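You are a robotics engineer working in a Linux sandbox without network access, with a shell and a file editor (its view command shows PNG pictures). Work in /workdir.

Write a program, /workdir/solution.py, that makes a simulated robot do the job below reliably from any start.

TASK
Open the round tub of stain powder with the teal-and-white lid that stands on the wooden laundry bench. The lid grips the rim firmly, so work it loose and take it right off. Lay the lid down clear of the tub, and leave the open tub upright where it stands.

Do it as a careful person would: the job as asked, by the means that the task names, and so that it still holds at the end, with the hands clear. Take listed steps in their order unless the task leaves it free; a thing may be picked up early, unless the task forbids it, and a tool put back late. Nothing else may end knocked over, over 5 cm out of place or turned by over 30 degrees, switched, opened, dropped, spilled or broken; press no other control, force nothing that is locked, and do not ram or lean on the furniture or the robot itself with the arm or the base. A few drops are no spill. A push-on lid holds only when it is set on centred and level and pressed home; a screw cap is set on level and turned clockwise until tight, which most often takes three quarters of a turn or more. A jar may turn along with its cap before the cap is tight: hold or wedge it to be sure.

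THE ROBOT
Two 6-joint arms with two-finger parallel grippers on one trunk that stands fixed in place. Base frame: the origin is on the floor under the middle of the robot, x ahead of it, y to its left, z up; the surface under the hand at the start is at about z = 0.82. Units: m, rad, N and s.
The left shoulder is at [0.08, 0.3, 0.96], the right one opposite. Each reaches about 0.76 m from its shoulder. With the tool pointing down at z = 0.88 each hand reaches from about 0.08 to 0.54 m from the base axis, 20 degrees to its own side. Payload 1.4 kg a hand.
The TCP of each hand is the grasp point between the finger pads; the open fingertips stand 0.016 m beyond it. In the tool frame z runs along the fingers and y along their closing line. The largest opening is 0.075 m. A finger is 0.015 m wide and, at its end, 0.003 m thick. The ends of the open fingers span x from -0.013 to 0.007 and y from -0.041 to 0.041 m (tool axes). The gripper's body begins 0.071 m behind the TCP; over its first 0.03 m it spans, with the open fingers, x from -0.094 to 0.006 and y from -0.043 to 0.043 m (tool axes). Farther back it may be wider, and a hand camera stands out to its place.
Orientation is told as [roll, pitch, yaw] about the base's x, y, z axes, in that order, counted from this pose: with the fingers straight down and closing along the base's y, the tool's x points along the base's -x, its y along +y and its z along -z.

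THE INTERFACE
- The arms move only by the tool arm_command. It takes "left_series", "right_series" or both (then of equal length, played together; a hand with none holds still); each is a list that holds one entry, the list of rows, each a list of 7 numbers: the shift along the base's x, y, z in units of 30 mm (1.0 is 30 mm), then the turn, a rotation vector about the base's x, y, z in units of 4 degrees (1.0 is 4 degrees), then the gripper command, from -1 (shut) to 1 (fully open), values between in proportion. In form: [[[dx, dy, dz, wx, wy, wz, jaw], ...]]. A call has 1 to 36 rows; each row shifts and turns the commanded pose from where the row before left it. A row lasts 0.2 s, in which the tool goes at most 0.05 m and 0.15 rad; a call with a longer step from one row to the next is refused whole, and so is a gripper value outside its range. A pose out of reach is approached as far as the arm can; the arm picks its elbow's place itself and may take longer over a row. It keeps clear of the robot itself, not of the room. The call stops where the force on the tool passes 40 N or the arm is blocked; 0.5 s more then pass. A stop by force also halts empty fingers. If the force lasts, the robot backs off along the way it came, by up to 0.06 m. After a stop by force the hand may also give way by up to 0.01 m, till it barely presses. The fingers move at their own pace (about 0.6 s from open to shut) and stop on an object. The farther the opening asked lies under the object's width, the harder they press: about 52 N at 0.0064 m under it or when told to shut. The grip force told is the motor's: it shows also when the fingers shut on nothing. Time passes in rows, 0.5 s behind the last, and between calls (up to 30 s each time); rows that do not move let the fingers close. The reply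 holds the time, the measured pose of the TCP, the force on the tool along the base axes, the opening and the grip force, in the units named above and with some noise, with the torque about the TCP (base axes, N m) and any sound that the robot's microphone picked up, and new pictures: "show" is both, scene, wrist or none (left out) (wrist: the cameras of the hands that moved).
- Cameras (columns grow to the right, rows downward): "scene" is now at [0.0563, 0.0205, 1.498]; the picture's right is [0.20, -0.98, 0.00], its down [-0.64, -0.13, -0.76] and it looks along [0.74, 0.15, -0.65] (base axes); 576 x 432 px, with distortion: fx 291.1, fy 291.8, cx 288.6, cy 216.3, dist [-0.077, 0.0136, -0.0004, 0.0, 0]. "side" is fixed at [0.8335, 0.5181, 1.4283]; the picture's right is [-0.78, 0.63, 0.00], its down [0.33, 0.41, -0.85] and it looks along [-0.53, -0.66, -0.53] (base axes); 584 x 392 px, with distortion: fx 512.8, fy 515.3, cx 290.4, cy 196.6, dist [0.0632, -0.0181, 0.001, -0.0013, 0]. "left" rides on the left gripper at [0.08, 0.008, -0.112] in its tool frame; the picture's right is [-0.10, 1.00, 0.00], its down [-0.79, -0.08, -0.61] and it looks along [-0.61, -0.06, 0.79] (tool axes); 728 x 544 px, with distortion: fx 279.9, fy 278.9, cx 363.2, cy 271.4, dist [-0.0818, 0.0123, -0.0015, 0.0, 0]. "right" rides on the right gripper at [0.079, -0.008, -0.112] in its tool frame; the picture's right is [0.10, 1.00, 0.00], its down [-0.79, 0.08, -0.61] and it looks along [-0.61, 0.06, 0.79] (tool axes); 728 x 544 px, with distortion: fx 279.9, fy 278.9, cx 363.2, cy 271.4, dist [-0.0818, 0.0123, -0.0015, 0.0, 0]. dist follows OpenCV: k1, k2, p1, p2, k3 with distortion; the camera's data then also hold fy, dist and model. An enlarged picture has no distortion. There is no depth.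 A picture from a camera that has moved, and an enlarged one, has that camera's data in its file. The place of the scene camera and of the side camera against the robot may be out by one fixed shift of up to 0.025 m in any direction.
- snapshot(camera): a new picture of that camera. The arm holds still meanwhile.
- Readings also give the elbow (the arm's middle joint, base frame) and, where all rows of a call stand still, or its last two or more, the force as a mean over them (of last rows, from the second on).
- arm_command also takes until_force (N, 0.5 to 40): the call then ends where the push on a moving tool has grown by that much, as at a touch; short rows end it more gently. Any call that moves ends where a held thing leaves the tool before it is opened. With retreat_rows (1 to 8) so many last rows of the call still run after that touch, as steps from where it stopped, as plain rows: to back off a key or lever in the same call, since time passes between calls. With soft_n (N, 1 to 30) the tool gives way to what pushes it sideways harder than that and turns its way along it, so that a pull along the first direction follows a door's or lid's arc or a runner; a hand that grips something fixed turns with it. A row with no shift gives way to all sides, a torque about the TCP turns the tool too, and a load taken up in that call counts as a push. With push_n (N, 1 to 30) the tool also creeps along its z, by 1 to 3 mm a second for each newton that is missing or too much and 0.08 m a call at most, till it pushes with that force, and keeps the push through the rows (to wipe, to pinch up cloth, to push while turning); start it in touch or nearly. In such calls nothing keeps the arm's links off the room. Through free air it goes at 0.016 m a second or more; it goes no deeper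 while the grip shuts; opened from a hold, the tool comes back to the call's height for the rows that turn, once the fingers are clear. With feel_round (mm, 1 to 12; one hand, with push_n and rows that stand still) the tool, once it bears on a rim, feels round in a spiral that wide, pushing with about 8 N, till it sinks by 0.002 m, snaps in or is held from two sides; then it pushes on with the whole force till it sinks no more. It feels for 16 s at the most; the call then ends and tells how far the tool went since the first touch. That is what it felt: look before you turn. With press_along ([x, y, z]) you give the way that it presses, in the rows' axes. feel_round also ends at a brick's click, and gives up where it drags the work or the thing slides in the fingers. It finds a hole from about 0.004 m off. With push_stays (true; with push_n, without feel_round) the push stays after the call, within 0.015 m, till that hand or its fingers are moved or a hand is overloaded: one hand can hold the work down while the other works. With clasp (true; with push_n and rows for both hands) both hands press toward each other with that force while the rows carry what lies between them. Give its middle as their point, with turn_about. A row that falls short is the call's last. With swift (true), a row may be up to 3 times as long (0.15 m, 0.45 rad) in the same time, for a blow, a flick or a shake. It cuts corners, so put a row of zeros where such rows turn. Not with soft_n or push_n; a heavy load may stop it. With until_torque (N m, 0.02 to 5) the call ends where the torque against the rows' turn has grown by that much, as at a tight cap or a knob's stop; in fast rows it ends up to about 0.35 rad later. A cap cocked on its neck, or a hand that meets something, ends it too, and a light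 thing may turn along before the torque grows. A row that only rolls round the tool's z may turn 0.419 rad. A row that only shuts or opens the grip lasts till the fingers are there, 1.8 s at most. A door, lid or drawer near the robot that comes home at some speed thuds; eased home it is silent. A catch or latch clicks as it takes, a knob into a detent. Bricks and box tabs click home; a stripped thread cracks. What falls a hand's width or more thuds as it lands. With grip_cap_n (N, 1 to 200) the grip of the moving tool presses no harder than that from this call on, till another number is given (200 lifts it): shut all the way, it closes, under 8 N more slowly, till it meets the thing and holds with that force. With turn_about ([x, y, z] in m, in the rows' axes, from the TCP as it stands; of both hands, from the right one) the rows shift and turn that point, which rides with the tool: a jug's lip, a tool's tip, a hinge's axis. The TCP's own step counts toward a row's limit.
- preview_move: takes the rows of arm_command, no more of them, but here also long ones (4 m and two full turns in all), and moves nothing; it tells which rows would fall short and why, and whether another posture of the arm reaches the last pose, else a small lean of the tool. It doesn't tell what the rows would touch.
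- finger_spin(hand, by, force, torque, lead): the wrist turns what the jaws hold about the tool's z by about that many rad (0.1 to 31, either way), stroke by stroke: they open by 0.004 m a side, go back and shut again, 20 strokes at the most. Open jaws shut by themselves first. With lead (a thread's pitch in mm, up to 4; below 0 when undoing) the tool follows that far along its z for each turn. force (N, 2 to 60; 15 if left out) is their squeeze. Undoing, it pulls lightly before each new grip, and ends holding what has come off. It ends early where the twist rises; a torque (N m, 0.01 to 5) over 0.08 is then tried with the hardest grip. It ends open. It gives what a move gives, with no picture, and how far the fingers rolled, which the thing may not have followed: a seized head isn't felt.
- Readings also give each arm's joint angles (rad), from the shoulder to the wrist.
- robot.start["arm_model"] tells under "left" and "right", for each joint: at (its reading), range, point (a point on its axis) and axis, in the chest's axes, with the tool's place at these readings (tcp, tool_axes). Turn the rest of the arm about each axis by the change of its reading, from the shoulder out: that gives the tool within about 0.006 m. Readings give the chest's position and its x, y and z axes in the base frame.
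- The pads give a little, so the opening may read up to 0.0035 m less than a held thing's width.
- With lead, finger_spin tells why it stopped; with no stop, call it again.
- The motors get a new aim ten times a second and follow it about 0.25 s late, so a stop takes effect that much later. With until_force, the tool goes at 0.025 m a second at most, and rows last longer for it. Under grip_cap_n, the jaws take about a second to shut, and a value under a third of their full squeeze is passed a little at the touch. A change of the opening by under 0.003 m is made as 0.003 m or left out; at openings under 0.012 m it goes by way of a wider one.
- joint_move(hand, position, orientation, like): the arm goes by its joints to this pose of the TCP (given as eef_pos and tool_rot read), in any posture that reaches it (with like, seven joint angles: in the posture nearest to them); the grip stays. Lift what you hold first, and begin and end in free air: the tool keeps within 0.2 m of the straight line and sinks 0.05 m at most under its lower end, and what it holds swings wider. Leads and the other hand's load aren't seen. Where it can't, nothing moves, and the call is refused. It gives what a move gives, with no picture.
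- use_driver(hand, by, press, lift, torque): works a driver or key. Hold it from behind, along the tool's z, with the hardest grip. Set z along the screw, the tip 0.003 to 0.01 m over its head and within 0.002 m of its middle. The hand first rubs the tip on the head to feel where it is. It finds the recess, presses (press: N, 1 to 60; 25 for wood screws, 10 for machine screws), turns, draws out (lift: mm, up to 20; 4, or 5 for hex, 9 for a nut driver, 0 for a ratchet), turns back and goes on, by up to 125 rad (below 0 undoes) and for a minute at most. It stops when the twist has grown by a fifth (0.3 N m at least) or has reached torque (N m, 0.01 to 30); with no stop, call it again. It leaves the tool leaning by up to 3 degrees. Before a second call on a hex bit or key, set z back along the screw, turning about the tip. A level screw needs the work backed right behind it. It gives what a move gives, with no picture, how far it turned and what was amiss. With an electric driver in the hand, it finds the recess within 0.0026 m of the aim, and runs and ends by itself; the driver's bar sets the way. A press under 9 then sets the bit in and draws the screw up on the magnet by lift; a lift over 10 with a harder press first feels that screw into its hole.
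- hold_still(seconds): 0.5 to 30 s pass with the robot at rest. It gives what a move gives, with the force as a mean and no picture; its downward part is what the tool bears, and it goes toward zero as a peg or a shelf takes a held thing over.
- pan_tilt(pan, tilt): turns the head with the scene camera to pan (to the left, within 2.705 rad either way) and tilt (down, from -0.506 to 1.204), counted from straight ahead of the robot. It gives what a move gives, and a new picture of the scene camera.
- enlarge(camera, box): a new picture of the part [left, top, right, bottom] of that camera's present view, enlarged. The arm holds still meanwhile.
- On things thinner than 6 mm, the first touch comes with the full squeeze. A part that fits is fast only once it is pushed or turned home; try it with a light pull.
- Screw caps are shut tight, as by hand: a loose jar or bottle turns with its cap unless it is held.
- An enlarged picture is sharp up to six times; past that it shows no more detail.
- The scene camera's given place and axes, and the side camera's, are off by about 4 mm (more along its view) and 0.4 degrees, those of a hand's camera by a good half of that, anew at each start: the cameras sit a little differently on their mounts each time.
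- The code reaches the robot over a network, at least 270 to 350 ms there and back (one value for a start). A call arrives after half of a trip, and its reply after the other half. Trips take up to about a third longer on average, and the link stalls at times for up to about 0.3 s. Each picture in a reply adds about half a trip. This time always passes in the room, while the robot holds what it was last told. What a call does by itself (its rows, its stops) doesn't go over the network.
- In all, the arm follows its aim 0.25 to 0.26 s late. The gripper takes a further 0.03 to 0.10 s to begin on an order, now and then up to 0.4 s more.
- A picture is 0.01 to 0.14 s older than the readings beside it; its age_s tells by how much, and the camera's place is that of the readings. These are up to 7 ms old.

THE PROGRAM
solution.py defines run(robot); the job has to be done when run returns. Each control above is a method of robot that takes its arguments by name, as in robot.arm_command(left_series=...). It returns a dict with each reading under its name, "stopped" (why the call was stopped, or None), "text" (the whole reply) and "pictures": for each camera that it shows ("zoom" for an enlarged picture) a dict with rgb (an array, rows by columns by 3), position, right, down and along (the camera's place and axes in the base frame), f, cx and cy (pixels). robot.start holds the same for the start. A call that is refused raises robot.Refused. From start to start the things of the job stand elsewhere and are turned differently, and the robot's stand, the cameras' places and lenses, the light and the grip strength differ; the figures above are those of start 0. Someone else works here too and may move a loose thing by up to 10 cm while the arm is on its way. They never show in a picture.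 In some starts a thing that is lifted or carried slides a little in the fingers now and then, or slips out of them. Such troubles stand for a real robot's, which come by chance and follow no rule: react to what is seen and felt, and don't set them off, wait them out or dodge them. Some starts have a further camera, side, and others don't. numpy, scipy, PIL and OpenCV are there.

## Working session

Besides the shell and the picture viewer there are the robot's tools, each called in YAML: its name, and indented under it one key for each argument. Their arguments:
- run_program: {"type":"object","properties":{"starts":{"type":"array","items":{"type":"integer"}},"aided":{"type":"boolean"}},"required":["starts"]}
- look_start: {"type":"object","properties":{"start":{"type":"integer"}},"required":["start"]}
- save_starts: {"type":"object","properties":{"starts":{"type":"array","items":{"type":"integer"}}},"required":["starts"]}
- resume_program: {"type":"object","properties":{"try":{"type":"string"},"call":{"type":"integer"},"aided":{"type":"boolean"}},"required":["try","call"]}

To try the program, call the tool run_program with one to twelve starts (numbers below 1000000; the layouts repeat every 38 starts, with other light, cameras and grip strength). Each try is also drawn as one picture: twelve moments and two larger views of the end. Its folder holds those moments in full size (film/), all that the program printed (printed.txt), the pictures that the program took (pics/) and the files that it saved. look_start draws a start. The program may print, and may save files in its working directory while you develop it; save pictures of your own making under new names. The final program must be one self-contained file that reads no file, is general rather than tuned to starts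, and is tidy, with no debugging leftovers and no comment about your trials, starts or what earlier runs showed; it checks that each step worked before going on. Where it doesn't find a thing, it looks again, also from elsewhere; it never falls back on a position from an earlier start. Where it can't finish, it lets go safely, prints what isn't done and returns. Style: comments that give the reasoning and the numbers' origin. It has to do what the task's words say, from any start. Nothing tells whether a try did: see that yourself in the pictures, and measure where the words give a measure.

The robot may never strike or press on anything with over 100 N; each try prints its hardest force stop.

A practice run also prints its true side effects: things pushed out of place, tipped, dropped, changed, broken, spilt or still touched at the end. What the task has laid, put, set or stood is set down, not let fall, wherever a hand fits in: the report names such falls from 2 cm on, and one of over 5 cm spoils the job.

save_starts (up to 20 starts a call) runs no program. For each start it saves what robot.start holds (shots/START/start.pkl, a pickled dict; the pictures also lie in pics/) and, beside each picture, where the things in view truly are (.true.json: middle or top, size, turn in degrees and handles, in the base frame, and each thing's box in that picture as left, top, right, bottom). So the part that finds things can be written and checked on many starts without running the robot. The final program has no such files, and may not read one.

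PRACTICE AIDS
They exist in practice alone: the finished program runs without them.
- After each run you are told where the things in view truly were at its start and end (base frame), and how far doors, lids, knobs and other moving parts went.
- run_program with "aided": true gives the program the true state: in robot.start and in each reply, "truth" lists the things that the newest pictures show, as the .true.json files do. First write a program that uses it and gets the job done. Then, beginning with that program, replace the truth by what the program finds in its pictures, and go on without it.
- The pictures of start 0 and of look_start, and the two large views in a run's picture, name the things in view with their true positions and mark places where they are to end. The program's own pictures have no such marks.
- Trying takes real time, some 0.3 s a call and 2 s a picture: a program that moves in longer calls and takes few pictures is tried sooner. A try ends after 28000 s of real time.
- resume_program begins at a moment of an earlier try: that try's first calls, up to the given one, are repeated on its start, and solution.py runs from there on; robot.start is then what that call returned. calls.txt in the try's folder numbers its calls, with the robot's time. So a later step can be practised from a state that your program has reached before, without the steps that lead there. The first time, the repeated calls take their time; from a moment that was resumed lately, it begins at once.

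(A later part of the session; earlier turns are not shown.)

run_program:
  starts: [0,28]
  aided: true

```text
start 0: the program ran to its end; ended at 93 s after 59 calls; force stops 0; side effects: none; picture: runs/023_start0/film.png
truly, at the start (base frame, m): stain powder tub middle [0.527, 0.076, 0.883], turned -170.0 degrees; lid middle [0.527, 0.076, 0.944], turned -170.0 degrees; rack light button middle [0.691, -0.372, 0.836], slid to -0.0 (shut 0.0, open 0.002); rack down button middle [0.716, -0.37, 0.836], slid to -0.0 (shut 0.0, open 0.002); drying rack remote middle [0.732, -0.377, 0.827], turned -85.0 degrees; plastic hanger middle [0.762, 0.438, 0.823], turned -89.0 degrees; rack stop button middle [0.741, -0.368, 0.836], slid to -0.0 (shut 0.0, open 0.002); fan swing button middle [0.718, -0.453, 0.836], slid to -0.0 (shut 0.0, open 0.002); fan remote middle [0.733, -0.462, 0.827], turned -94.0 degrees; rack up button middle [0.766, -0.366, 0.836], slid to -0.0 (shut 0.0, open 0.002); fan speed button middle [0.743, -0.455, 0.836], slid to -0.0 (shut 0.0, open 0.002); sponge middle [0.674, -0.562, 0.836]
truly, at the end (base frame, m): stain powder tub middle [0.544, 0.101, 0.883], turned -167.0 degrees; lid middle [0.56, -0.071, 0.825], turned 142.0 degrees; rack light button middle [0.691, -0.372, 0.836], slid to -0.0 (shut 0.0, open 0.002); rack down button middle [0.716, -0.37, 0.836], slid to -0.0 (shut 0.0, open 0.002); plastic hanger middle [0.762, 0.438, 0.823], turned -89.0 degrees; rack stop button middle [0.741, -0.368, 0.836], slid to -0.0 (shut 0.0, open 0.002); drying rack remote middle [0.732, -0.377, 0.827], turned -85.0 degrees; rack up button middle [0.766, -0.366, 0.836], slid to -0.0 (shut 0.0, open 0.002); fan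 swing button middle [0.718, -0.453, 0.836], slid to -0.0 (shut 0.0, open 0.002); fan speed button middle [0.743, -0.455, 0.836], slid to -0.0 (shut 0.0, open 0.002); sock middle [0.86, -0.258, 0.825], its own corners (two of the hem, then the upper outer ends) [[0.716, -0.13, 0.829], [0.795, -0.321, 0.822], [1.042, -0.341, 0.823], [1.041, -0.261, 0.825]], the middle of its top edge [0.812, -0.237, 0.822], 100% lying open; fan remote middle [0.733, -0.462, 0.827], turned -94.0 degrees; hand towel middle [0.859, 0.062, 0.823], its own corners [[0.648, 0.211, 0.824], [0.658, -0.09, 0.823], [1.061, -0.08, 0.824], [1.05, 0.221, 0.824]], 100% lying open
truly, parts that move: rack light button slides from 0 (shut) to 2 (open) mm: -0 at the start, -0 to -0 on the way, -0 at the end; rack down button slides from 0 (shut) to 2 (open) mm: -0 at the start, -0 to -0 on the way, -0 at the end; rack stop button slides from 0 (shut) to 2 (open) mm: -0 at the start, -0 to -0 on the way, -0 at the end; fan swing button slides from 0 (shut) to 2 (open) mm: -0 at the start, -0 to -0 on the way, -0 at the end; rack up button slides from 0 (shut) to 2 (open) mm: -0 at the start, -0 to -0 on the way, -0 at the end; fan speed button slides from 0 (shut) to 2 (open) mm: -0 at the start, -0 to -0 on the way, -0 at the end
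[0.546 0.07  0.949] right push 90 dip -6 skew 24 cost 3.1 (array([ 0.  , -0.18,  0.  ]), 40, 30)
N16 t32 r F[1.3, -12.8, -0.5] e47 ez-6 dq0.09 gap0.0 l F[0.2, 15.2, 1.6] e61 ez2 dq0.13 gap0.075 tub [0.544, 0.1, 0.883] y-166 t0 lid [0.544, 0.1, 0.944] y-166 t0 
   depth 27.0 lean 5.8
opened0.016 tilt0 t40 r F[7.4, -13.1, -3.0] e47 ez-8 dq0.09 gap0.0172 tub [0.544, 0.1, 0.883] y-167 t0 lid [0.544, 0.101, 0.946] y-167 t1 heard: pop
in t58 r F[-1.0, -3.3, 2.0] e15 ez10 dq0.02 gap0.0344 tub [0.545, 0.103, 0.883] y-166 t0 lid [0.545, 0.104, 0.948] y-165 t4 heard: pop
   depth 5.1 lean -0.8
pinch t61 r F[-1.1, -4.2, 2.1] e13 ez9 dq0.02 gap0.0086 tub [0.544, 0.101, 0.883] y-167 t0 lid [0.544, 0.103, 0.953] y-165 t10 heard: pop
lift t65 r F[-0.3, 1.0, -3.1] e13 ez-13 dq0.03 gap0.0085 tub [0.544, 0.101, 0.883] y-167 t0 lid [0.544, 0.103, 0.968] y-165 t10 heard: pop
   apart 0.04310708818656134
over t71 r F[4.5, 0.6, -0.4] e2 ez-1 dq0.01 gap0.0085 tub [0.544, 0.101, 0.883] y-167 t0 lid [0.527, -0.084, 0.97] y142 t31 heard: pop
      sink z0.8897 lag3.7 gap0.0085
      sink z0.8840 lag8.0 gap0.0085
      sink z0.8788 lag12.8 gap0.0085
edge t80 r F[-1.4, -0.2, 3.8] e20 ez19 dq0.03 gap0.0085 tub [0.544, 0.101, 0.883] y-167 t0 lid [0.553, -0.076, 0.844] y143 t21 heard: pop
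open t83 r F[-4.0, -2.1, 3.7] e12 ez11 dq0.13 gap0.0244 tub [0.544, 0.101, 0.883] y-167 t0 lid [0.555, -0.075, 0.827] y143 t3 heard: pop
      sink z0.8502 lag8.9 gap0.0243
      sink z0.8501 lag18.8 gap0.0245
down t87 r F[-4.6, -3.5, 9.8] e31 ez30 dq0.17 gap0.0245 tub [0.544, 0.101, 0.883] y-167 t0 lid [0.56, -0.071, 0.828] y143 t3 heard: pop
end t92 tub [0.544, 0.101, 0.883] y-167 t0 lid [0.56, -0.071, 0.825] y142 t0 heard: pop

start 28: the program crashed; ended at 67 s after 43 calls; force stops 0; side effects: stain tub/cap is still touched; stain tub is still touched; picture: runs/023_start28/film.png
truly, at the start (base frame, m): stain powder tub middle [0.456, -0.005, 0.883], turned 105.0 degrees; lid middle [0.456, -0.005, 0.944], turned 105.0 degrees; plastic hanger middle [0.799, 0.392, 0.823], turned -91.0 degrees; drying rack remote middle [0.755, -0.423, 0.827], turned -87.0 degrees; rack up button middle [0.788, -0.413, 0.836], slid to -0.0 (shut 0.0, open 0.002); fan remote middle [0.754, -0.508, 0.827], turned -96.0 degrees; sponge middle [0.693, -0.608, 0.836]; fan remote power button middle [0.788, -0.503, 0.836], slid to -0.0 (shut 0.0, open 0.002)
truly, at the end (base frame, m): stain powder tub middle [0.462, -0.013, 0.883], turned 106.0 degrees; lid middle [0.462, -0.021, 0.948], turned 108.0 degrees
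truly, parts that move: rack up button slides from 0 (shut) to 2 (open) mm: -0 at the start, -0 to -0 on the way, -0 at the end; fan remote power button slides from 0 (shut) to 2 (open) mm: -0 at the start, -0 to -0 on the way, -0 at the end
[0.464 0.002 0.949] left push 85 dip 0 skew 16 cost 8.6 (array([0.012, 0.18 , 0.   ]), 40, 30)
N16 t31 l F[-3.5, 13.6, 0.4] e27 ez-4 dq0.07 gap0.0 r F[-0.7, -12.8, 1.0] e47 ez-1 dq0.11 gap0.0752 tub [0.457, -0.007, 0.883] y107 t0 lid [0.457, -0.007, 0.944] y107 t0 
   depth 24.9 lean -0.3
   depth 25.1 lean 5.4
opened0.012 tilt6 t39 l F[0.7, 13.4, -4.3] e31 ez-15 dq0.07 gap0.0132 tub [0.458, -0.015, 0.886] y106 t5 lid [0.458, -0.021, 0.949] y106 t6 heard: pop
in t60 l F[-1.1, 3.8, 1.6] e10 ez5 dq0.03 gap0.034 tub [0.462, -0.016, 0.883] y106 t0 lid [0.462, -0.021, 0.948] y109 t6 heard: pop
   depth 10.6 lean -0.9
pinch t64 l F[-0.2, 3.5, -0.3] e8 ez-1 dq0.03 gap0.0 tub [0.462, -0.013, 0.883] y106 t0 lid [0.462, -0.023, 0.949] y109 t8 heard: pop
Traceback (most recent call last):
  File "solution.py", line 755, in run
    job.lift()
    ~~~~~~~~^^
  File "solution.py", line 712, in lift
    raise Trouble("the lid did not come up with the hand")
<run_path>.Trouble: the lid did not come up with the hand
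```

```bash
cd /workdir && cat mk.sh dbg.py && cat src/a_base.py src/b_rig.py
```

```text
#!/bin/bash
# mk.sh: with debug lines; mk.sh final: without
if [ "$1" = final ]; then cat src/*.py | grep -v '#D$' > solution.py; else cat src/*.py dbg.py > solution.py; fi


def note(job, tag, hands=()):
    r = job.rig.reply
    o = ' '.join(f"{t['name'][-3:]} {t['centre']} y{t['yaw']:.0f} t{t['tilt']}" for t in r.get('truth') or [] if t['name'] in ('lid', 'stain powder tub'))
    if o == getattr(job, 'o', ''): o = ''
    elif o: job.o = o
    s = []
    for h in hands:
        p, R = job.rig.pose(h); cp, cR = job.rig.kin[h].pose(job.rig.aim[h])
        s.append(f"{h[0]} F{r[h+'_contact_force']} e{np.linalg.norm(p-cp)*1e3:.0f} ez{(p-cp)[2]*1e3:.0f} dq{np.abs(job.rig.aim[h]-job.rig.joints(h)).max():.2f} gap{r[h+'_finger_gap']}")
    print(f"{tag} t{r['t']:.0f}", *s, o, job.rig.heard)
"""Open the snap-lid tub of stain powder and lay the lid on the bench.

The lid (112 mm) and the tub (about 100 mm) are both wider than the jaws (75 mm), so neither can
be gripped across. One hand (the prop) backs the tub with the V of its open fingers. From the
other side, the second hand (the prier) presses its lower fingertip on the tub's wall and opens
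its jaws: the upper finger pushes the lid's lip up while friction at the lower one holds the tub
down. The two forces cancel within the hand, so nothing tips the tub and nothing flies when the
lid pops. The prier then pinches the loose lid's edge, lifts it off and lays it on bare bench.

The arms' readings are off by up to 2 cm and several degrees, so each hand is aligned by its own
camera. Units are m, rad and N; names ending in _DEG are in degrees.
"""
import cv2
import numpy as np
from scipy.spatial.transform import Rotation

# ---- The things, measured in pictures ----------------------------------------------------------
BENCH_Z = 0.82        # given with the job
LID_R, LID_H = 0.0555, 0.010
LIP_R = 0.0533        # where the lid's dark underside ends, seen from below
TUB_H = 0.129         # bench to the top of the seated lid
WALL_R_TOP, WALL_R_FOOT = 0.0517, 0.0464   # the wall's radius under the lip and at the bench
LABEL_TOP, LABEL_FOOT = 0.0158, 0.126      # the label's edges, down from the lid's top
LID_TOP_Z = BENCH_Z + TUB_H

# ---- The robot ---------------------------------------------------------------------------------
HANDS = ("left", "right")
SIDE = {"left": 1, "right": -1}
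MAX_GAP = 0.075
TIP_Z = 0.016         # fingertips beyond the TCP
JOINTS = [0, 1, 3, 4, 5, 6]                # the third of the seven readings is no real joint
# The joints act as springs (N m / rad): read force against the command's offset.
JOINT_STIFFNESS = np.array([80.0, 80.0, 80.0, 10.0, 10.0, 10.0])
TOOL_DOWN = np.diag([-1.0, 1.0, -1.0])     # tool axes at roll = pitch = yaw = 0
UP = np.array([0.0, 0.0, 1.0])


class Trouble(Exception):
    """A step did not work."""


class Stopped(Trouble):
    """The robot ended a move early."""


# ---- Geometry ----------------------------------------------------------------------------------
def unit(v):
    return np.asarray(v, float) / np.linalg.norm(v, axis=-1, keepdims=True)


def turn(rotvec):
    return cv2.Rodrigues(np.asarray(rotvec, float))[0]


def turn_between(start, end):
    return Rotation.from_matrix(end @ start.T).as_rotvec()


def heading(azimuth_deg, dip_deg=0.0):
    """Unit vector at this azimuth (from x toward y), dipping below the level."""
    azimuth, dip = np.radians([azimuth_deg, dip_deg])
    return np.array([np.cos(azimuth) * np.cos(dip), np.sin(azimuth) * np.cos(dip), -np.sin(dip)])


def axes_from(z, y):
    """Axes (as columns) with this z, and y as near to the given one as can be."""
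    z = unit(z)
    y = unit(y - z * (y @ z))
    return np.column_stack([np.cross(y, z), y, z])


def wall_radius(depth):
    """The tub's radius so far under the lid's top."""
    return WALL_R_TOP + (WALL_R_FOOT - WALL_R_TOP) * (depth - LID_H) / (TUB_H - LID_H)


class Kinematics:
    """One arm's chain, from the model that the robot gives. A pose is (position, axes)."""

    def __init__(self, start, hand):
        model, chest = start["arm_model"][hand], np.array(start["chest position"])
        self.zero = np.array(model["at"])[JOINTS]
        self.low, self.high = np.array(model["range"])[JOINTS].T
        self.points = np.array(model["point"])[JOINTS] + chest
        self.axes = unit(np.array(model["axis"])[JOINTS])
        self.tcp = np.array(model["tcp"]) + chest
        self.tool = Rotation.from_matrix(np.array(model["tool_axes"]).T).as_matrix()

    def chain(self, q):
        """The tool's pose and the Jacobian at these joint angles."""
        rot, shift, points, axes = np.eye(3), np.zeros(3), [], []
        for point, axis, angle in zip(self.points, self.axes, q - self.zero):
            points.append(rot @ point + shift)
            axes.append(rot @ axis)
            step = turn(axis * angle)
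            shift, rot = shift + rot @ (point - step @ point), rot @ step
        tcp, axes = rot @ self.tcp + shift, np.array(axes)
        return (tcp, rot @ self.tool), np.vstack([np.cross(axes, tcp - points).T, axes.T])

    def pose(self, q):
        return self.chain(q)[0]

    def solve(self, pose, q, lever=0.2):
        """Joint angles near q for this pose, and how far they fall short; a turn counts as the
        way that it makes at the end of `lever`."""
        weight = np.repeat([1, lever], 3)
        for _ in range(40):
            (tcp, axes), jac = self.chain(q)
            miss = np.r_[pose[0] - tcp, turn_between(axes, pose[1])] * weight
            if np.linalg.norm(miss) < 2e-5:
                break
            jac = jac * weight[:, None]
            step = jac.T @ np.linalg.solve(jac @ jac.T + 1e-4 * np.eye(6), miss)
            q = np.clip(q + step / max(1.0, np.abs(step).max() / 0.4), self.low, self.high)
        return q, np.linalg.norm(miss)

    def wind_up(self, q, force, at):
        """Joint offsets by which the springs press with this force at this point (tool axes)."""
        (_, axes), jac = self.chain(q)
        return jac.T @ np.r_[force, np.cross(axes @ at, force)] / JOINT_STIFFNESS


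# ---- Moving ------------------------------------------------------------------------------------
class Rig:
    """Both arms. Rows are steps of the commanded pose, so that pose is tracked here."""

    def __init__(self, robot):
        self.robot, self.reply, self.heard = robot, robot.start, ""
        self.kin = {hand: Kinematics(robot.start, hand) for hand in HANDS}
        self.aim = {hand: self.joints(hand) for hand in HANDS}
        self.opening = {hand: MAX_GAP for hand in HANDS}

    def joints(self, hand):
        """The joint angles, refined by the tool's pose, which is read more finely."""
        rough = np.array(self.reply[hand + "_joint angles"])[JOINTS]
        return self.kin[hand].solve(self.pose(hand), rough)[0]

    def pose(self, hand):
        axes = Rotation.from_euler("xyz", self.reply[hand + "_tool_rot"]).as_matrix() @ TOOL_DOWN
        return np.array(self.reply[hand + "_eef_pos"]), axes

    def gap(self, hand):
        return self.reply[hand + "_finger_gap"]

    def solve(self, hand, pose, near=None):
        q, miss = self.kin[hand].solve(pose, self.aim[hand] if near is None else near)
        if miss > 0.012:
            raise Trouble(f"the {hand} arm cannot reach {np.round(pose[0], 3)}")
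        return q

    def move(self, aims, gaps=None, step=0.025, rest=1):
        """Take the joints straight to their aims, at most `step` m a row, both arms together."""
        self.opening.update(gaps or {})
        goals = {hand: self.aim[hand] for hand in gaps or {}}
        goals.update({hand: np.clip(q, self.kin[hand].low, self.kin[hand].high)
                      for hand, q in aims.items()})
        count = max(self._row_count(hand, goal, step) for hand, goal in goals.items())
        ways = {hand: np.r_[np.linspace(self.aim[hand], goal, count + 1), np.tile(goal, (rest, 1))]
                for hand, goal in goals.items()}
        for first in range(0, count + rest, 36):                # a call takes 36 rows
            parts = {hand: way[first:first + 37] for hand, way in ways.items()}
            series = {hand + "_series": [self._rows(hand, part)] for hand, part in parts.items()}
            self._take(self.robot.arm_command(**series))
            if self.reply["stopped"]:
                self.aim.update({hand: self.joints(hand) for hand in goals})
                raise Stopped(self.reply["stopped"])
            self.aim.update({hand: part[-1] for hand, part in parts.items()})

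    def _row_count(self, hand, goal, step):
        """Rows needed so that none shifts more than `step` or turns more than 0.12 rad."""
        poses = [self.kin[hand].pose(q) for q in np.linspace(self.aim[hand], goal, 9)]
        need = max(max(np.linalg.norm(b[0] - a[0]) / step,
                       np.linalg.norm(turn_between(a[1], b[1])) / 0.12)
                   for a, b in zip(poses, poses[1:]))
        return max(1, int(np.ceil(8 * need)))

    def _rows(self, hand, way):
        poses = [self.kin[hand].pose(q) for q in way]
        jaw = float(np.clip(2 * self.opening[hand] / MAX_GAP - 1, -1, 1))
        return [((b[0] - a[0]) / 0.03).tolist()
                + (np.degrees(turn_between(a[1], b[1])) / 4).tolist() + [jaw]
                for a, b in zip(poses, poses[1:])]

    def go(self, poses, gaps=None, step=0.025, within=None):
        """Move to these poses. With `within`, feed what each joint still lacks back into its
        aim until the tool reads that near: friction leaves it up to 7 mm short."""
        goals = {hand: self.solve(hand, pose) for hand, pose in poses.items()}
        self.move(goals, gaps, step)
        for _ in range(5 if within else 0):
            off = [hand for hand, q in goals.items() if self._miss(hand, q) > within]
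            if not off:
                break
            self.move({hand: self.aim[hand] + goals[hand] - self.joints(hand) for hand in off})

    def _miss(self, hand, q):
        """How far the tool is from where these angles put it; a degree counts as 1.5 mm."""
        (tcp, axes), (goal, goal_axes) = self.pose(hand), self.kin[hand].pose(q)
        return max(np.linalg.norm(tcp - goal),
                   0.085 * np.linalg.norm(turn_between(axes, goal_axes)))

    def shift(self, shifts, step=0.025):
        """Shift the hands from where they are aimed, giving up attitude where reach demands."""
        aims = {}
        for hand, shift in shifts.items():
            tcp, axes = self.kin[hand].pose(self.aim[hand])
            aims[hand] = self.kin[hand].solve((tcp + shift, axes), self.aim[hand], lever=0.03)[0]
        self.move(aims, step=step)

    def lag(self, hand):
        """How far the hand reads above its aim."""
        return self.pose(hand)[0][2] - self.kin[hand].pose(self.aim[hand])[0][2]

    def picture(self, camera):
        return self._take(self.robot.snapshot(camera=camera))["pictures"][camera]

    def turn_head(self, pan, tilt):
        return self._take(self.robot.pan_tilt(pan=pan, tilt=tilt))["pictures"]["scene"]

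    def _take(self, reply):
        self.reply = {**self.reply, **reply}
        self.heard += " ".join(line for line in reply["text"].splitlines() if "heard" in line)
        return reply
```

```bash
cd /workdir && cat src/d_plan.py src/e_job.py
```

```text
# ---- Where the hands go ------------------------------------------------------------------------
# Poses are relative to the middle of the lid's top until placed() puts them on the tub as seen.
PRY_DEPTH = 0.024     # the lower tip, under the lid's top: the shut jaws clear the lip by 8 mm
PRY_GAP = 0.001
LEAN_DEG = 6          # nose-up against the tub: the wall's 2.6 degrees of taper and a margin
PROP_DIP_DEG = 15
PROP_DEPTH = 0.028
PROP_POINT = np.array([-0.004, 0.0, TIP_Z])    # between the fingertips' upper corners
SQUEEZES = (16, 23, 29)
PINCH_GAP = 0.034
CARRY_HEIGHT = TUB_H + 0.08
VEE_POSTURE = np.array([0.1, 0.5, 1.9, -0.5, 0.7, -0.3])     # seeds for the joint angles
PRY_POSTURE = np.array([0.3, 0.9, 1.7, -1.2, 0.5, 1.6])


def inward(hand, azimuth_deg, dip_deg=0.0):
    """A heading counted from straight ahead toward this hand's other side."""
    return heading(-SIDE[hand] * azimuth_deg, dip_deg)


def placed(pose, tub):
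    top, axis = tub
    tilt = turn(np.cross(UP, axis))
    return top + tilt @ pose[0], tilt @ pose[1]


def vee_pose(hand, azimuth_deg, back, dip_deg=PROP_DIP_DEG):
    """The open fingers side by side, `back` short of touching the wall with both tips."""
    level = inward(hand, azimuth_deg)
    axes = axes_from(inward(hand, azimuth_deg, dip_deg), np.cross(UP, level))
    chord = np.sqrt(wall_radius(PROP_DEPTH) ** 2 - (MAX_GAP / 2) ** 2)
    return -level * (chord + back) - UP * PROP_DEPTH - axes @ PROP_POINT, axes


def lower_tip(hand, gap):
    """In tool axes, the end of the finger that is below in the prying attitude."""
    return np.array([0.0, SIDE[hand] * (gap / 2 + 0.0015), TIP_Z])


def pry_pose(hand, azimuth_deg, dip_deg, back, depth=PRY_DEPTH, gap=PRY_GAP):
    """One finger above the other, pointing at the tub's axis, the lower `back` from the wall."""
    axes = axes_from(inward(hand, azimuth_deg, dip_deg), -SIDE[hand] * UP)
    tip = -inward(hand, azimuth_deg) * (wall_radius(depth) + back) - UP * depth
    return tip - axes @ lower_tip(hand, gap), axes


def strain(kin, pose, seed, force=np.zeros(3), at=np.zeros(3)):
    """A cost for holding this pose and pressing from it: 0 in comfort, 10 and more at a joint's
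    end. A stretched elbow counts too, as its friction then moves the hand by a centimetre."""
    q, miss = kin.solve(pose, seed)
    cost = 4000 * miss + 8 * max(0.0, 1.1 - q[2])
    for angles in (q, q + kin.wind_up(q, force, at)):
        room = np.minimum(angles - kin.low, kin.high - angles)
        cost += 10 * (np.maximum(0.0, 1 - room / ROOM) ** 2).sum()
    return cost


ROOM = np.array([0.2, 0.2, 0.3, 0.15, 0.3, 0.15])


class Stance:
    """Which hand pries, and the headings of both, chosen by what the arms can reach.

    The prying finger holds only end-on: set askew, it slides off. The wrist's limits allow the
    nose-up attitude only at some headings; what it lacks is made up by tilting the tub. The
    prop's V takes a push from up to 47 degrees aside, but the straighter the better."""

    def __init__(self, kin, tubs):
        options = []
        for prier, prop in (HANDS, HANDS[::-1]):
            for push in range(55, 111, 5):
                force = SQUEEZES[-1] * inward(prier, push)
                pry_cost, dip = min(
                    (dip + LEAN_DEG + strain(
                        kin[prier], placed(pry_pose(prier, push, dip, 0.008), tubs[prier]),
                        PRY_POSTURE, force, lower_tip(prier, PRY_GAP)), dip)
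                    for dip in range(-LEAN_DEG, 5, 2))
                prop_cost, azimuth = min(
                    ((skew / 15) ** 2 + strain(
                        kin[prop], placed(vee_pose(prop, 180 - push - skew, 0.008), tubs[prop]),
                        VEE_POSTURE, -force, PROP_POINT), 180 - push - skew)
                    for skew in range(0, 50, 8))
                options.append((pry_cost + prop_cost, prier, prop, push, dip, azimuth))
        self.cost, self.prier, self.prop, self.push_deg, self.dip_deg, self.prop_deg = min(options)
        self.push = inward(self.prier, self.push_deg)

    def poses(self, back):
        return {self.prier: pry_pose(self.prier, self.push_deg, self.dip_deg, back),
                self.prop: vee_pose(self.prop, self.prop_deg, back)}

    def pinch_poses(self, back):
        """The jaws astride the lid's edge. Their middle is level with its top, so that they lift
        the edge as they shut and cannot press the lid home again."""
        pinch = pry_pose(self.prier, self.push_deg, max(self.dip_deg, 1), back,
                         PINCH_GAP / 2 + 0.0015, PINCH_GAP)
        return {**self.poses(back), self.prier: pinch}


def standoff_pose(kin, hand, top):
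    """The hand points at the tub from 9 cm, where its camera sees all of it: as level as is easy."""
    return min((vee_pose(hand, azimuth, 0.09, dip) for azimuth in (45, 55, 65) for dip in (15, 22, 29)),
               key=lambda pose: strain(kin, placed(pose, (top, UP)), VEE_POSTURE) - 8 * pose[1][2, 2])


def lay_pose(hand, spot, azimuth_deg, dip_deg, height):
    """The jaws on the near edge of a lid that lies at `spot`, raised by `height`."""
    axes = axes_from(inward(hand, azimuth_deg, dip_deg), -SIDE[hand] * UP)
    tip = spot - inward(hand, azimuth_deg) * WALL_R_TOP + UP * (height - TUB_H + LID_H / 2)
    return tip - axes[:, 2] * TIP_Z, axes


def choose_place(kin, hand, tub, true_top, bare):
    """Where to lay the lid, as (spot, azimuth, dip), or None: on bare bench on this hand's side,
    some 7 cm clear of the tub. The hand dips so that its body stays off the bench."""
    room = cv2.distanceTransform(bare.astype(np.uint8), cv2.DIST_L2, 5) * CELL
    offsets = PLAN - true_top[:2]
    score = (np.minimum(room, LID_R + 0.04)
             - 0.2 * np.linalg.norm(offsets - [0, SIDE[hand] * 0.18], axis=-1))
    score[(offsets[..., 1] * SIDE[hand] < 0.16) | (room < LID_R + 0.01)] = -1
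    best = np.unravel_index(score.argmax(), score.shape)
    if score[best] < 0:
        return None
    options = [(np.r_[offsets[best], 0], azimuth, dip) for azimuth in range(10, 71, 15) for dip in (30, 40)]
    return min(options, key=lambda place: place[2] / 3 + abs(place[1] - 40) / 15 + sum(
        strain(kin, placed(lay_pose(hand, *place, height), tub), PRY_POSTURE) for height in (0, CARRY_HEIGHT)))


# ---- The job -----------------------------------------------------------------------------------
TRIES = 7
HIGH = 0.12           # over the standoff, a hand and its camera pass above the tub
HEAD_VIEWS = ((0.0, 0.95), (0.5, 0.9), (-0.5, 0.9), (0.0, 1.2), (0.0, 0.6))    # pan, tilt


class Job:
    def __init__(self, robot):
        self.rig = Rig(robot)
        self.bare = np.zeros(PLAN.shape[:2], bool)      # bench seen bare in any picture
        self.top = None       # the lid's top by the head camera
        self.tubs = {}        # the tub by each hand's camera, so in that arm's own readings
        self.standoffs, self.stance, self.place, self.touch = {}, None, None, {}
        self.loose, self.failed_pries = False, 0

    # -- Looking
    def head_pictures(self):
        """The head's present view, then as many others as are asked for."""
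        yield self.rig.picture("scene")
        for view in HEAD_VIEWS:
            yield self.rig.turn_head(*view)

    def locate(self):
        for pic in self.head_pictures():
            top = find_lid(pic, LID_TOP_Z)
            if top is not None:
                self.bare |= bare_bench(pic, top)
                return top
        raise Trouble("the tub is not in sight")

    def sight(self, hands=HANDS, reach=0.02):
        """Measure the tub with these hands' cameras. A loose lid no longer sits as modelled."""
        for hand in hands:
            for wider in (0, 0.01, 0.02):
                tub = find_tub(self.rig.picture(hand), *self.tubs[hand], reach + wider,
                               with_lid=not self.loose)
                if tub is not None:
                    self.tubs[hand] = tub
                    break
            else:
                raise Trouble(f"the {hand} camera does not see the tub where it was")

    # -- Closing in
    def go(self, poses, gaps=None, **options):
        self.rig.go({hand: placed(pose, self.tubs[hand]) for hand, pose in poses.items()},
                    gaps, **options)

    def approach(self):
        """From above to 35 mm beside the tub, looking on the way, as it may have been moved."""
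        rig, top = self.rig, self.locate()
        for _ in range(4):
            self.standoffs = {hand: standoff_pose(rig.kin[hand], hand, top) for hand in HANDS}
            rig.move({hand: rig.solve(hand, placed(pose, (top + HIGH * UP, UP)), VEE_POSTURE)
                      for hand, pose in self.standoffs.items()}, dict.fromkeys(HANDS, MAX_GAP))
            aimed_at, top = top, self.locate()
            if np.linalg.norm(top - aimed_at) < 0.015:
                break
        self.top, self.tubs = top, dict.fromkeys(HANDS, (top, UP))
        self.go(self.standoffs)
        self.sight(reach=0.045)
        stance = self.stance = Stance(rig.kin, self.tubs)
        self.place = choose_place(rig.kin[stance.prier], stance.prier, self.tubs[stance.prier], top, self.bare)
        print(np.round(top, 3), stance.prier, 'push', stance.push_deg, 'dip', stance.dip_deg, 'skew', 180 - stance.push_deg - stance.prop_deg, 'cost %.1f' % stance.cost, self.place)  #D
        if self.place is None:
            raise Trouble("there is no bare place for the lid")
        seeds = {stance.prier: PRY_POSTURE, stance.prop: VEE_POSTURE}
        rig.move({hand: rig.solve(hand, placed(pose, self.tubs[hand]), seeds[hand])
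                  for hand, pose in stance.poses(0.035).items()}, {stance.prier: PRY_GAP})
        self.sight(reach=0.025)

    def seat(self, poses):
        """Bring both hands into touch with the wall; `poses` gives their poses so far short."""
        rig = self.rig
        self.go(poses(0.008), step=0.008, within=0.002)
        self.sight()
        self.touch = {hand: rig.solve(hand, placed(pose, self.tubs[hand]))
                      for hand, pose in poses(0).items()}
        rig.move({hand: rig.aim[hand] + q - rig.joints(hand) for hand, q in self.touch.items()},
                 step=0.004)

    def press(self, squeeze, opened=0.0, tilt=0.0, rest=1):
        """Squeeze the tub between the hands by winding up the joints' springs. The prier's jaws
        are `opened` by so much about their lower tip; `tilt` leans the tub toward the prop."""
        rig, stance, aims = self.rig, self.stance, {}
        for hand, q in self.touch.items():
            tcp, axes = rig.kin[hand].pose(q)
            shift = tilt * (TUB_H - PRY_DEPTH) * stance.push
            if hand == stance.prier:
                # A tilted tub hangs on this finger with about half of its 5 N.
                at, force = lower_tip(hand, opened), squeeze * stance.push + min(2.3, 60 * tilt) * UP
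                shift += tilt * (WALL_R_TOP + WALL_R_FOOT) * UP + axes @ (lower_tip(hand, 0) - at)
            else:
                # Bearing down a little keeps the tub's foot from sliding.
                at, force = PROP_POINT, -squeeze * (stance.push + 0.15 * UP)
            q = rig.solve(hand, (tcp + shift, axes), q)
            aims[hand] = q + rig.kin[hand].wind_up(q, force, at)
        rig.move(aims, {stance.prier: PRY_GAP + opened} if opened else None, 0.012, rest)

    def gauge(self):
        """By the prier's camera: its lower tip's depth under the lid's top, and its lean."""
        hand = self.stance.prier
        self.sight([hand], 0.015)
        (top, axis), (tcp, axes) = self.tubs[hand], self.rig.pose(hand)
        depth = (top - tcp - axes @ lower_tip(hand, self.rig.gap(hand))) @ axis
        print(f"   depth {depth*1e3:.1f} lean {np.degrees(np.arcsin(axes[:, 2] @ axis)):.1f}")  #D
        return depth, np.arcsin(axes[:, 2] @ axis)

    # -- The lid
    def pry(self):
        """Work the lid loose. Friction at the lower tip bears half of the squeeze; where that
        is too little the tip slides down the wall, and the next try squeezes harder."""
        rig, stance = self.rig, self.stance
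        squeeze = SQUEEZES[min(self.failed_pries, len(SQUEEZES) - 1)]
        self.seat(stance.poses)
        self.press(squeeze / 3)
        self.press(squeeze)
        note(self, f'N{squeeze}', (stance.prier, stance.prop))  #D
        tilt = 0.0
        for _ in range(4):
            depth, lean = self.gauge()
            lack = np.radians(LEAN_DEG) - lean
            if lack < 0.025:
                break
            tilt = min(tilt + lack, 0.22)
            self.press(squeeze, tilt=tilt, rest=2)
        # The upper finger meets the lip at an opening of about depth - 15 mm. Small steps lift
        # the popped lid too little to unseat its skirt; the jaws may skip steps under 3 mm.
        rig.heard = ""
        for opened in np.arange(0.004, np.clip(depth, 0.02, 0.035), 0.004):
            self.press(squeeze, opened, tilt, rest=3)
            self.loose = "pop" in rig.heard
            if self.loose:
                break
        note(self, f'opened{opened:.3f} tilt{np.degrees(tilt):.0f}', (stance.prier,))  #D
        self.failed_pries += not self.loose
        for share in (1, 1 / 3, 0):
            self.press(share * squeeze, opened)
        self.go(stance.poses(0.018), step=0.008)

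    def holds_lid(self):
        """The lid's 10 mm edge reads up to 3.5 mm less between the pads."""
        return 0.004 < self.rig.gap(self.stance.prier) < 0.016

    def lift(self):
        """Pinch the lid's edge, lift it, and see that the tub stays behind."""
        rig, stance, hand = self.rig, self.stance, self.stance.prier
        self.go(stance.pinch_poses(0.018), {hand: PINCH_GAP}, step=0.008)
        self.seat(stance.pinch_poses)
        self.press(4, rest=2)
        note(self, 'in', (hand,)); self.gauge()  #D
        rig.move({}, {hand: 0.0}, rest=4)
        note(self, 'pinch', (hand,))  #D
        self.press(0)
        pinched = rig.aim[hand]
        if self.holds_lid():
            rig.shift({hand: 0.04 * UP}, step=0.008)
            note(self, 'lift', (hand,))  #D
            self.loose = True
            self.sight([hand])
            top, axis = self.tubs[hand]
            print('   apart', (rig.pose(hand)[0] - top) @ axis)  #D
            self.loose = (rig.pose(hand)[0] - top) @ axis > 0.014
            if self.loose and self.holds_lid():
                return
            rig.move({hand: pinched}, step=0.008)
        rig.move({}, {hand: PINCH_GAP}, rest=3)
        raise Trouble("the lid did not come up with the hand")

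    def sink(self, hand):
        """Lower the hand until it trails by 1 cm more than in free air: a touch of 1 to 2 N."""
        free = self.rig.lag(hand)
        for _ in range(8):
            self.rig.shift({hand: -0.01 * UP}, step=0.005)
            print(f'      sink z{self.rig.pose(hand)[0][2]:.4f} lag{(self.rig.lag(hand)-free)*1e3:.1f} gap{self.rig.gap(hand)}')  #D
            if self.rig.lag(hand) - free > 0.01:
                return
        raise Trouble("the hand does not feel the bench")

    def lay(self):
        """Set the lid's far edge on the bench, let the near one down on the open lower finger
        and draw that out from under it."""
        rig, hand, (spot, azimuth, dip) = self.rig, self.stance.prier, self.place
        rig.shift({hand: 0.015 * UP})
        rig.move({hand: rig.solve(hand, placed(lay_pose(hand, *self.place, CARRY_HEIGHT), self.tubs[hand]), PRY_POSTURE),
                  self.stance.prop: rig.solve(self.stance.prop, placed(self.standoffs[self.stance.prop], self.tubs[self.stance.prop]), VEE_POSTURE)}, step=0.02)
        note(self, 'over', (hand,)); rig.picture(hand); rig.picture('scene')  #D
        slant = 2 * LID_R * np.sin(np.radians(dip))
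        self.go({hand: lay_pose(hand, *self.place, slant + 0.025)}, step=0.02)
        self.sink(hand)
        note(self, 'edge', (hand,)); rig.picture(hand)  #D
        rig.move({}, {hand: 0.024}, rest=3)
        self.go({hand: lay_pose(hand, *self.place, 0.03)}, step=0.008)
        note(self, 'open', (hand,)); rig.picture(hand)  #D
        self.sink(hand)
        note(self, 'down', (hand,)); rig.picture(hand)  #D
        rig.shift({hand: -0.04 * inward(hand, azimuth) + 0.012 * UP}, step=0.006)
        rig.shift({hand: 0.16 * UP})
        rig.picture('scene'); note(self, 'end')  #D


def run(robot):
    job = Job(robot)
    job.bare |= bare_bench(robot.start["pictures"]["scene"], job.locate())
    job.rig.shift(dict.fromkeys(HANDS, np.array([0.02, 0, 0.08])))
    job.approach()
    for _ in range(3):
        job.pry()
        if job.loose: break
        job.rig.move({}, {job.stance.prier: PRY_GAP})
    job.lift()
    job.lay()
```

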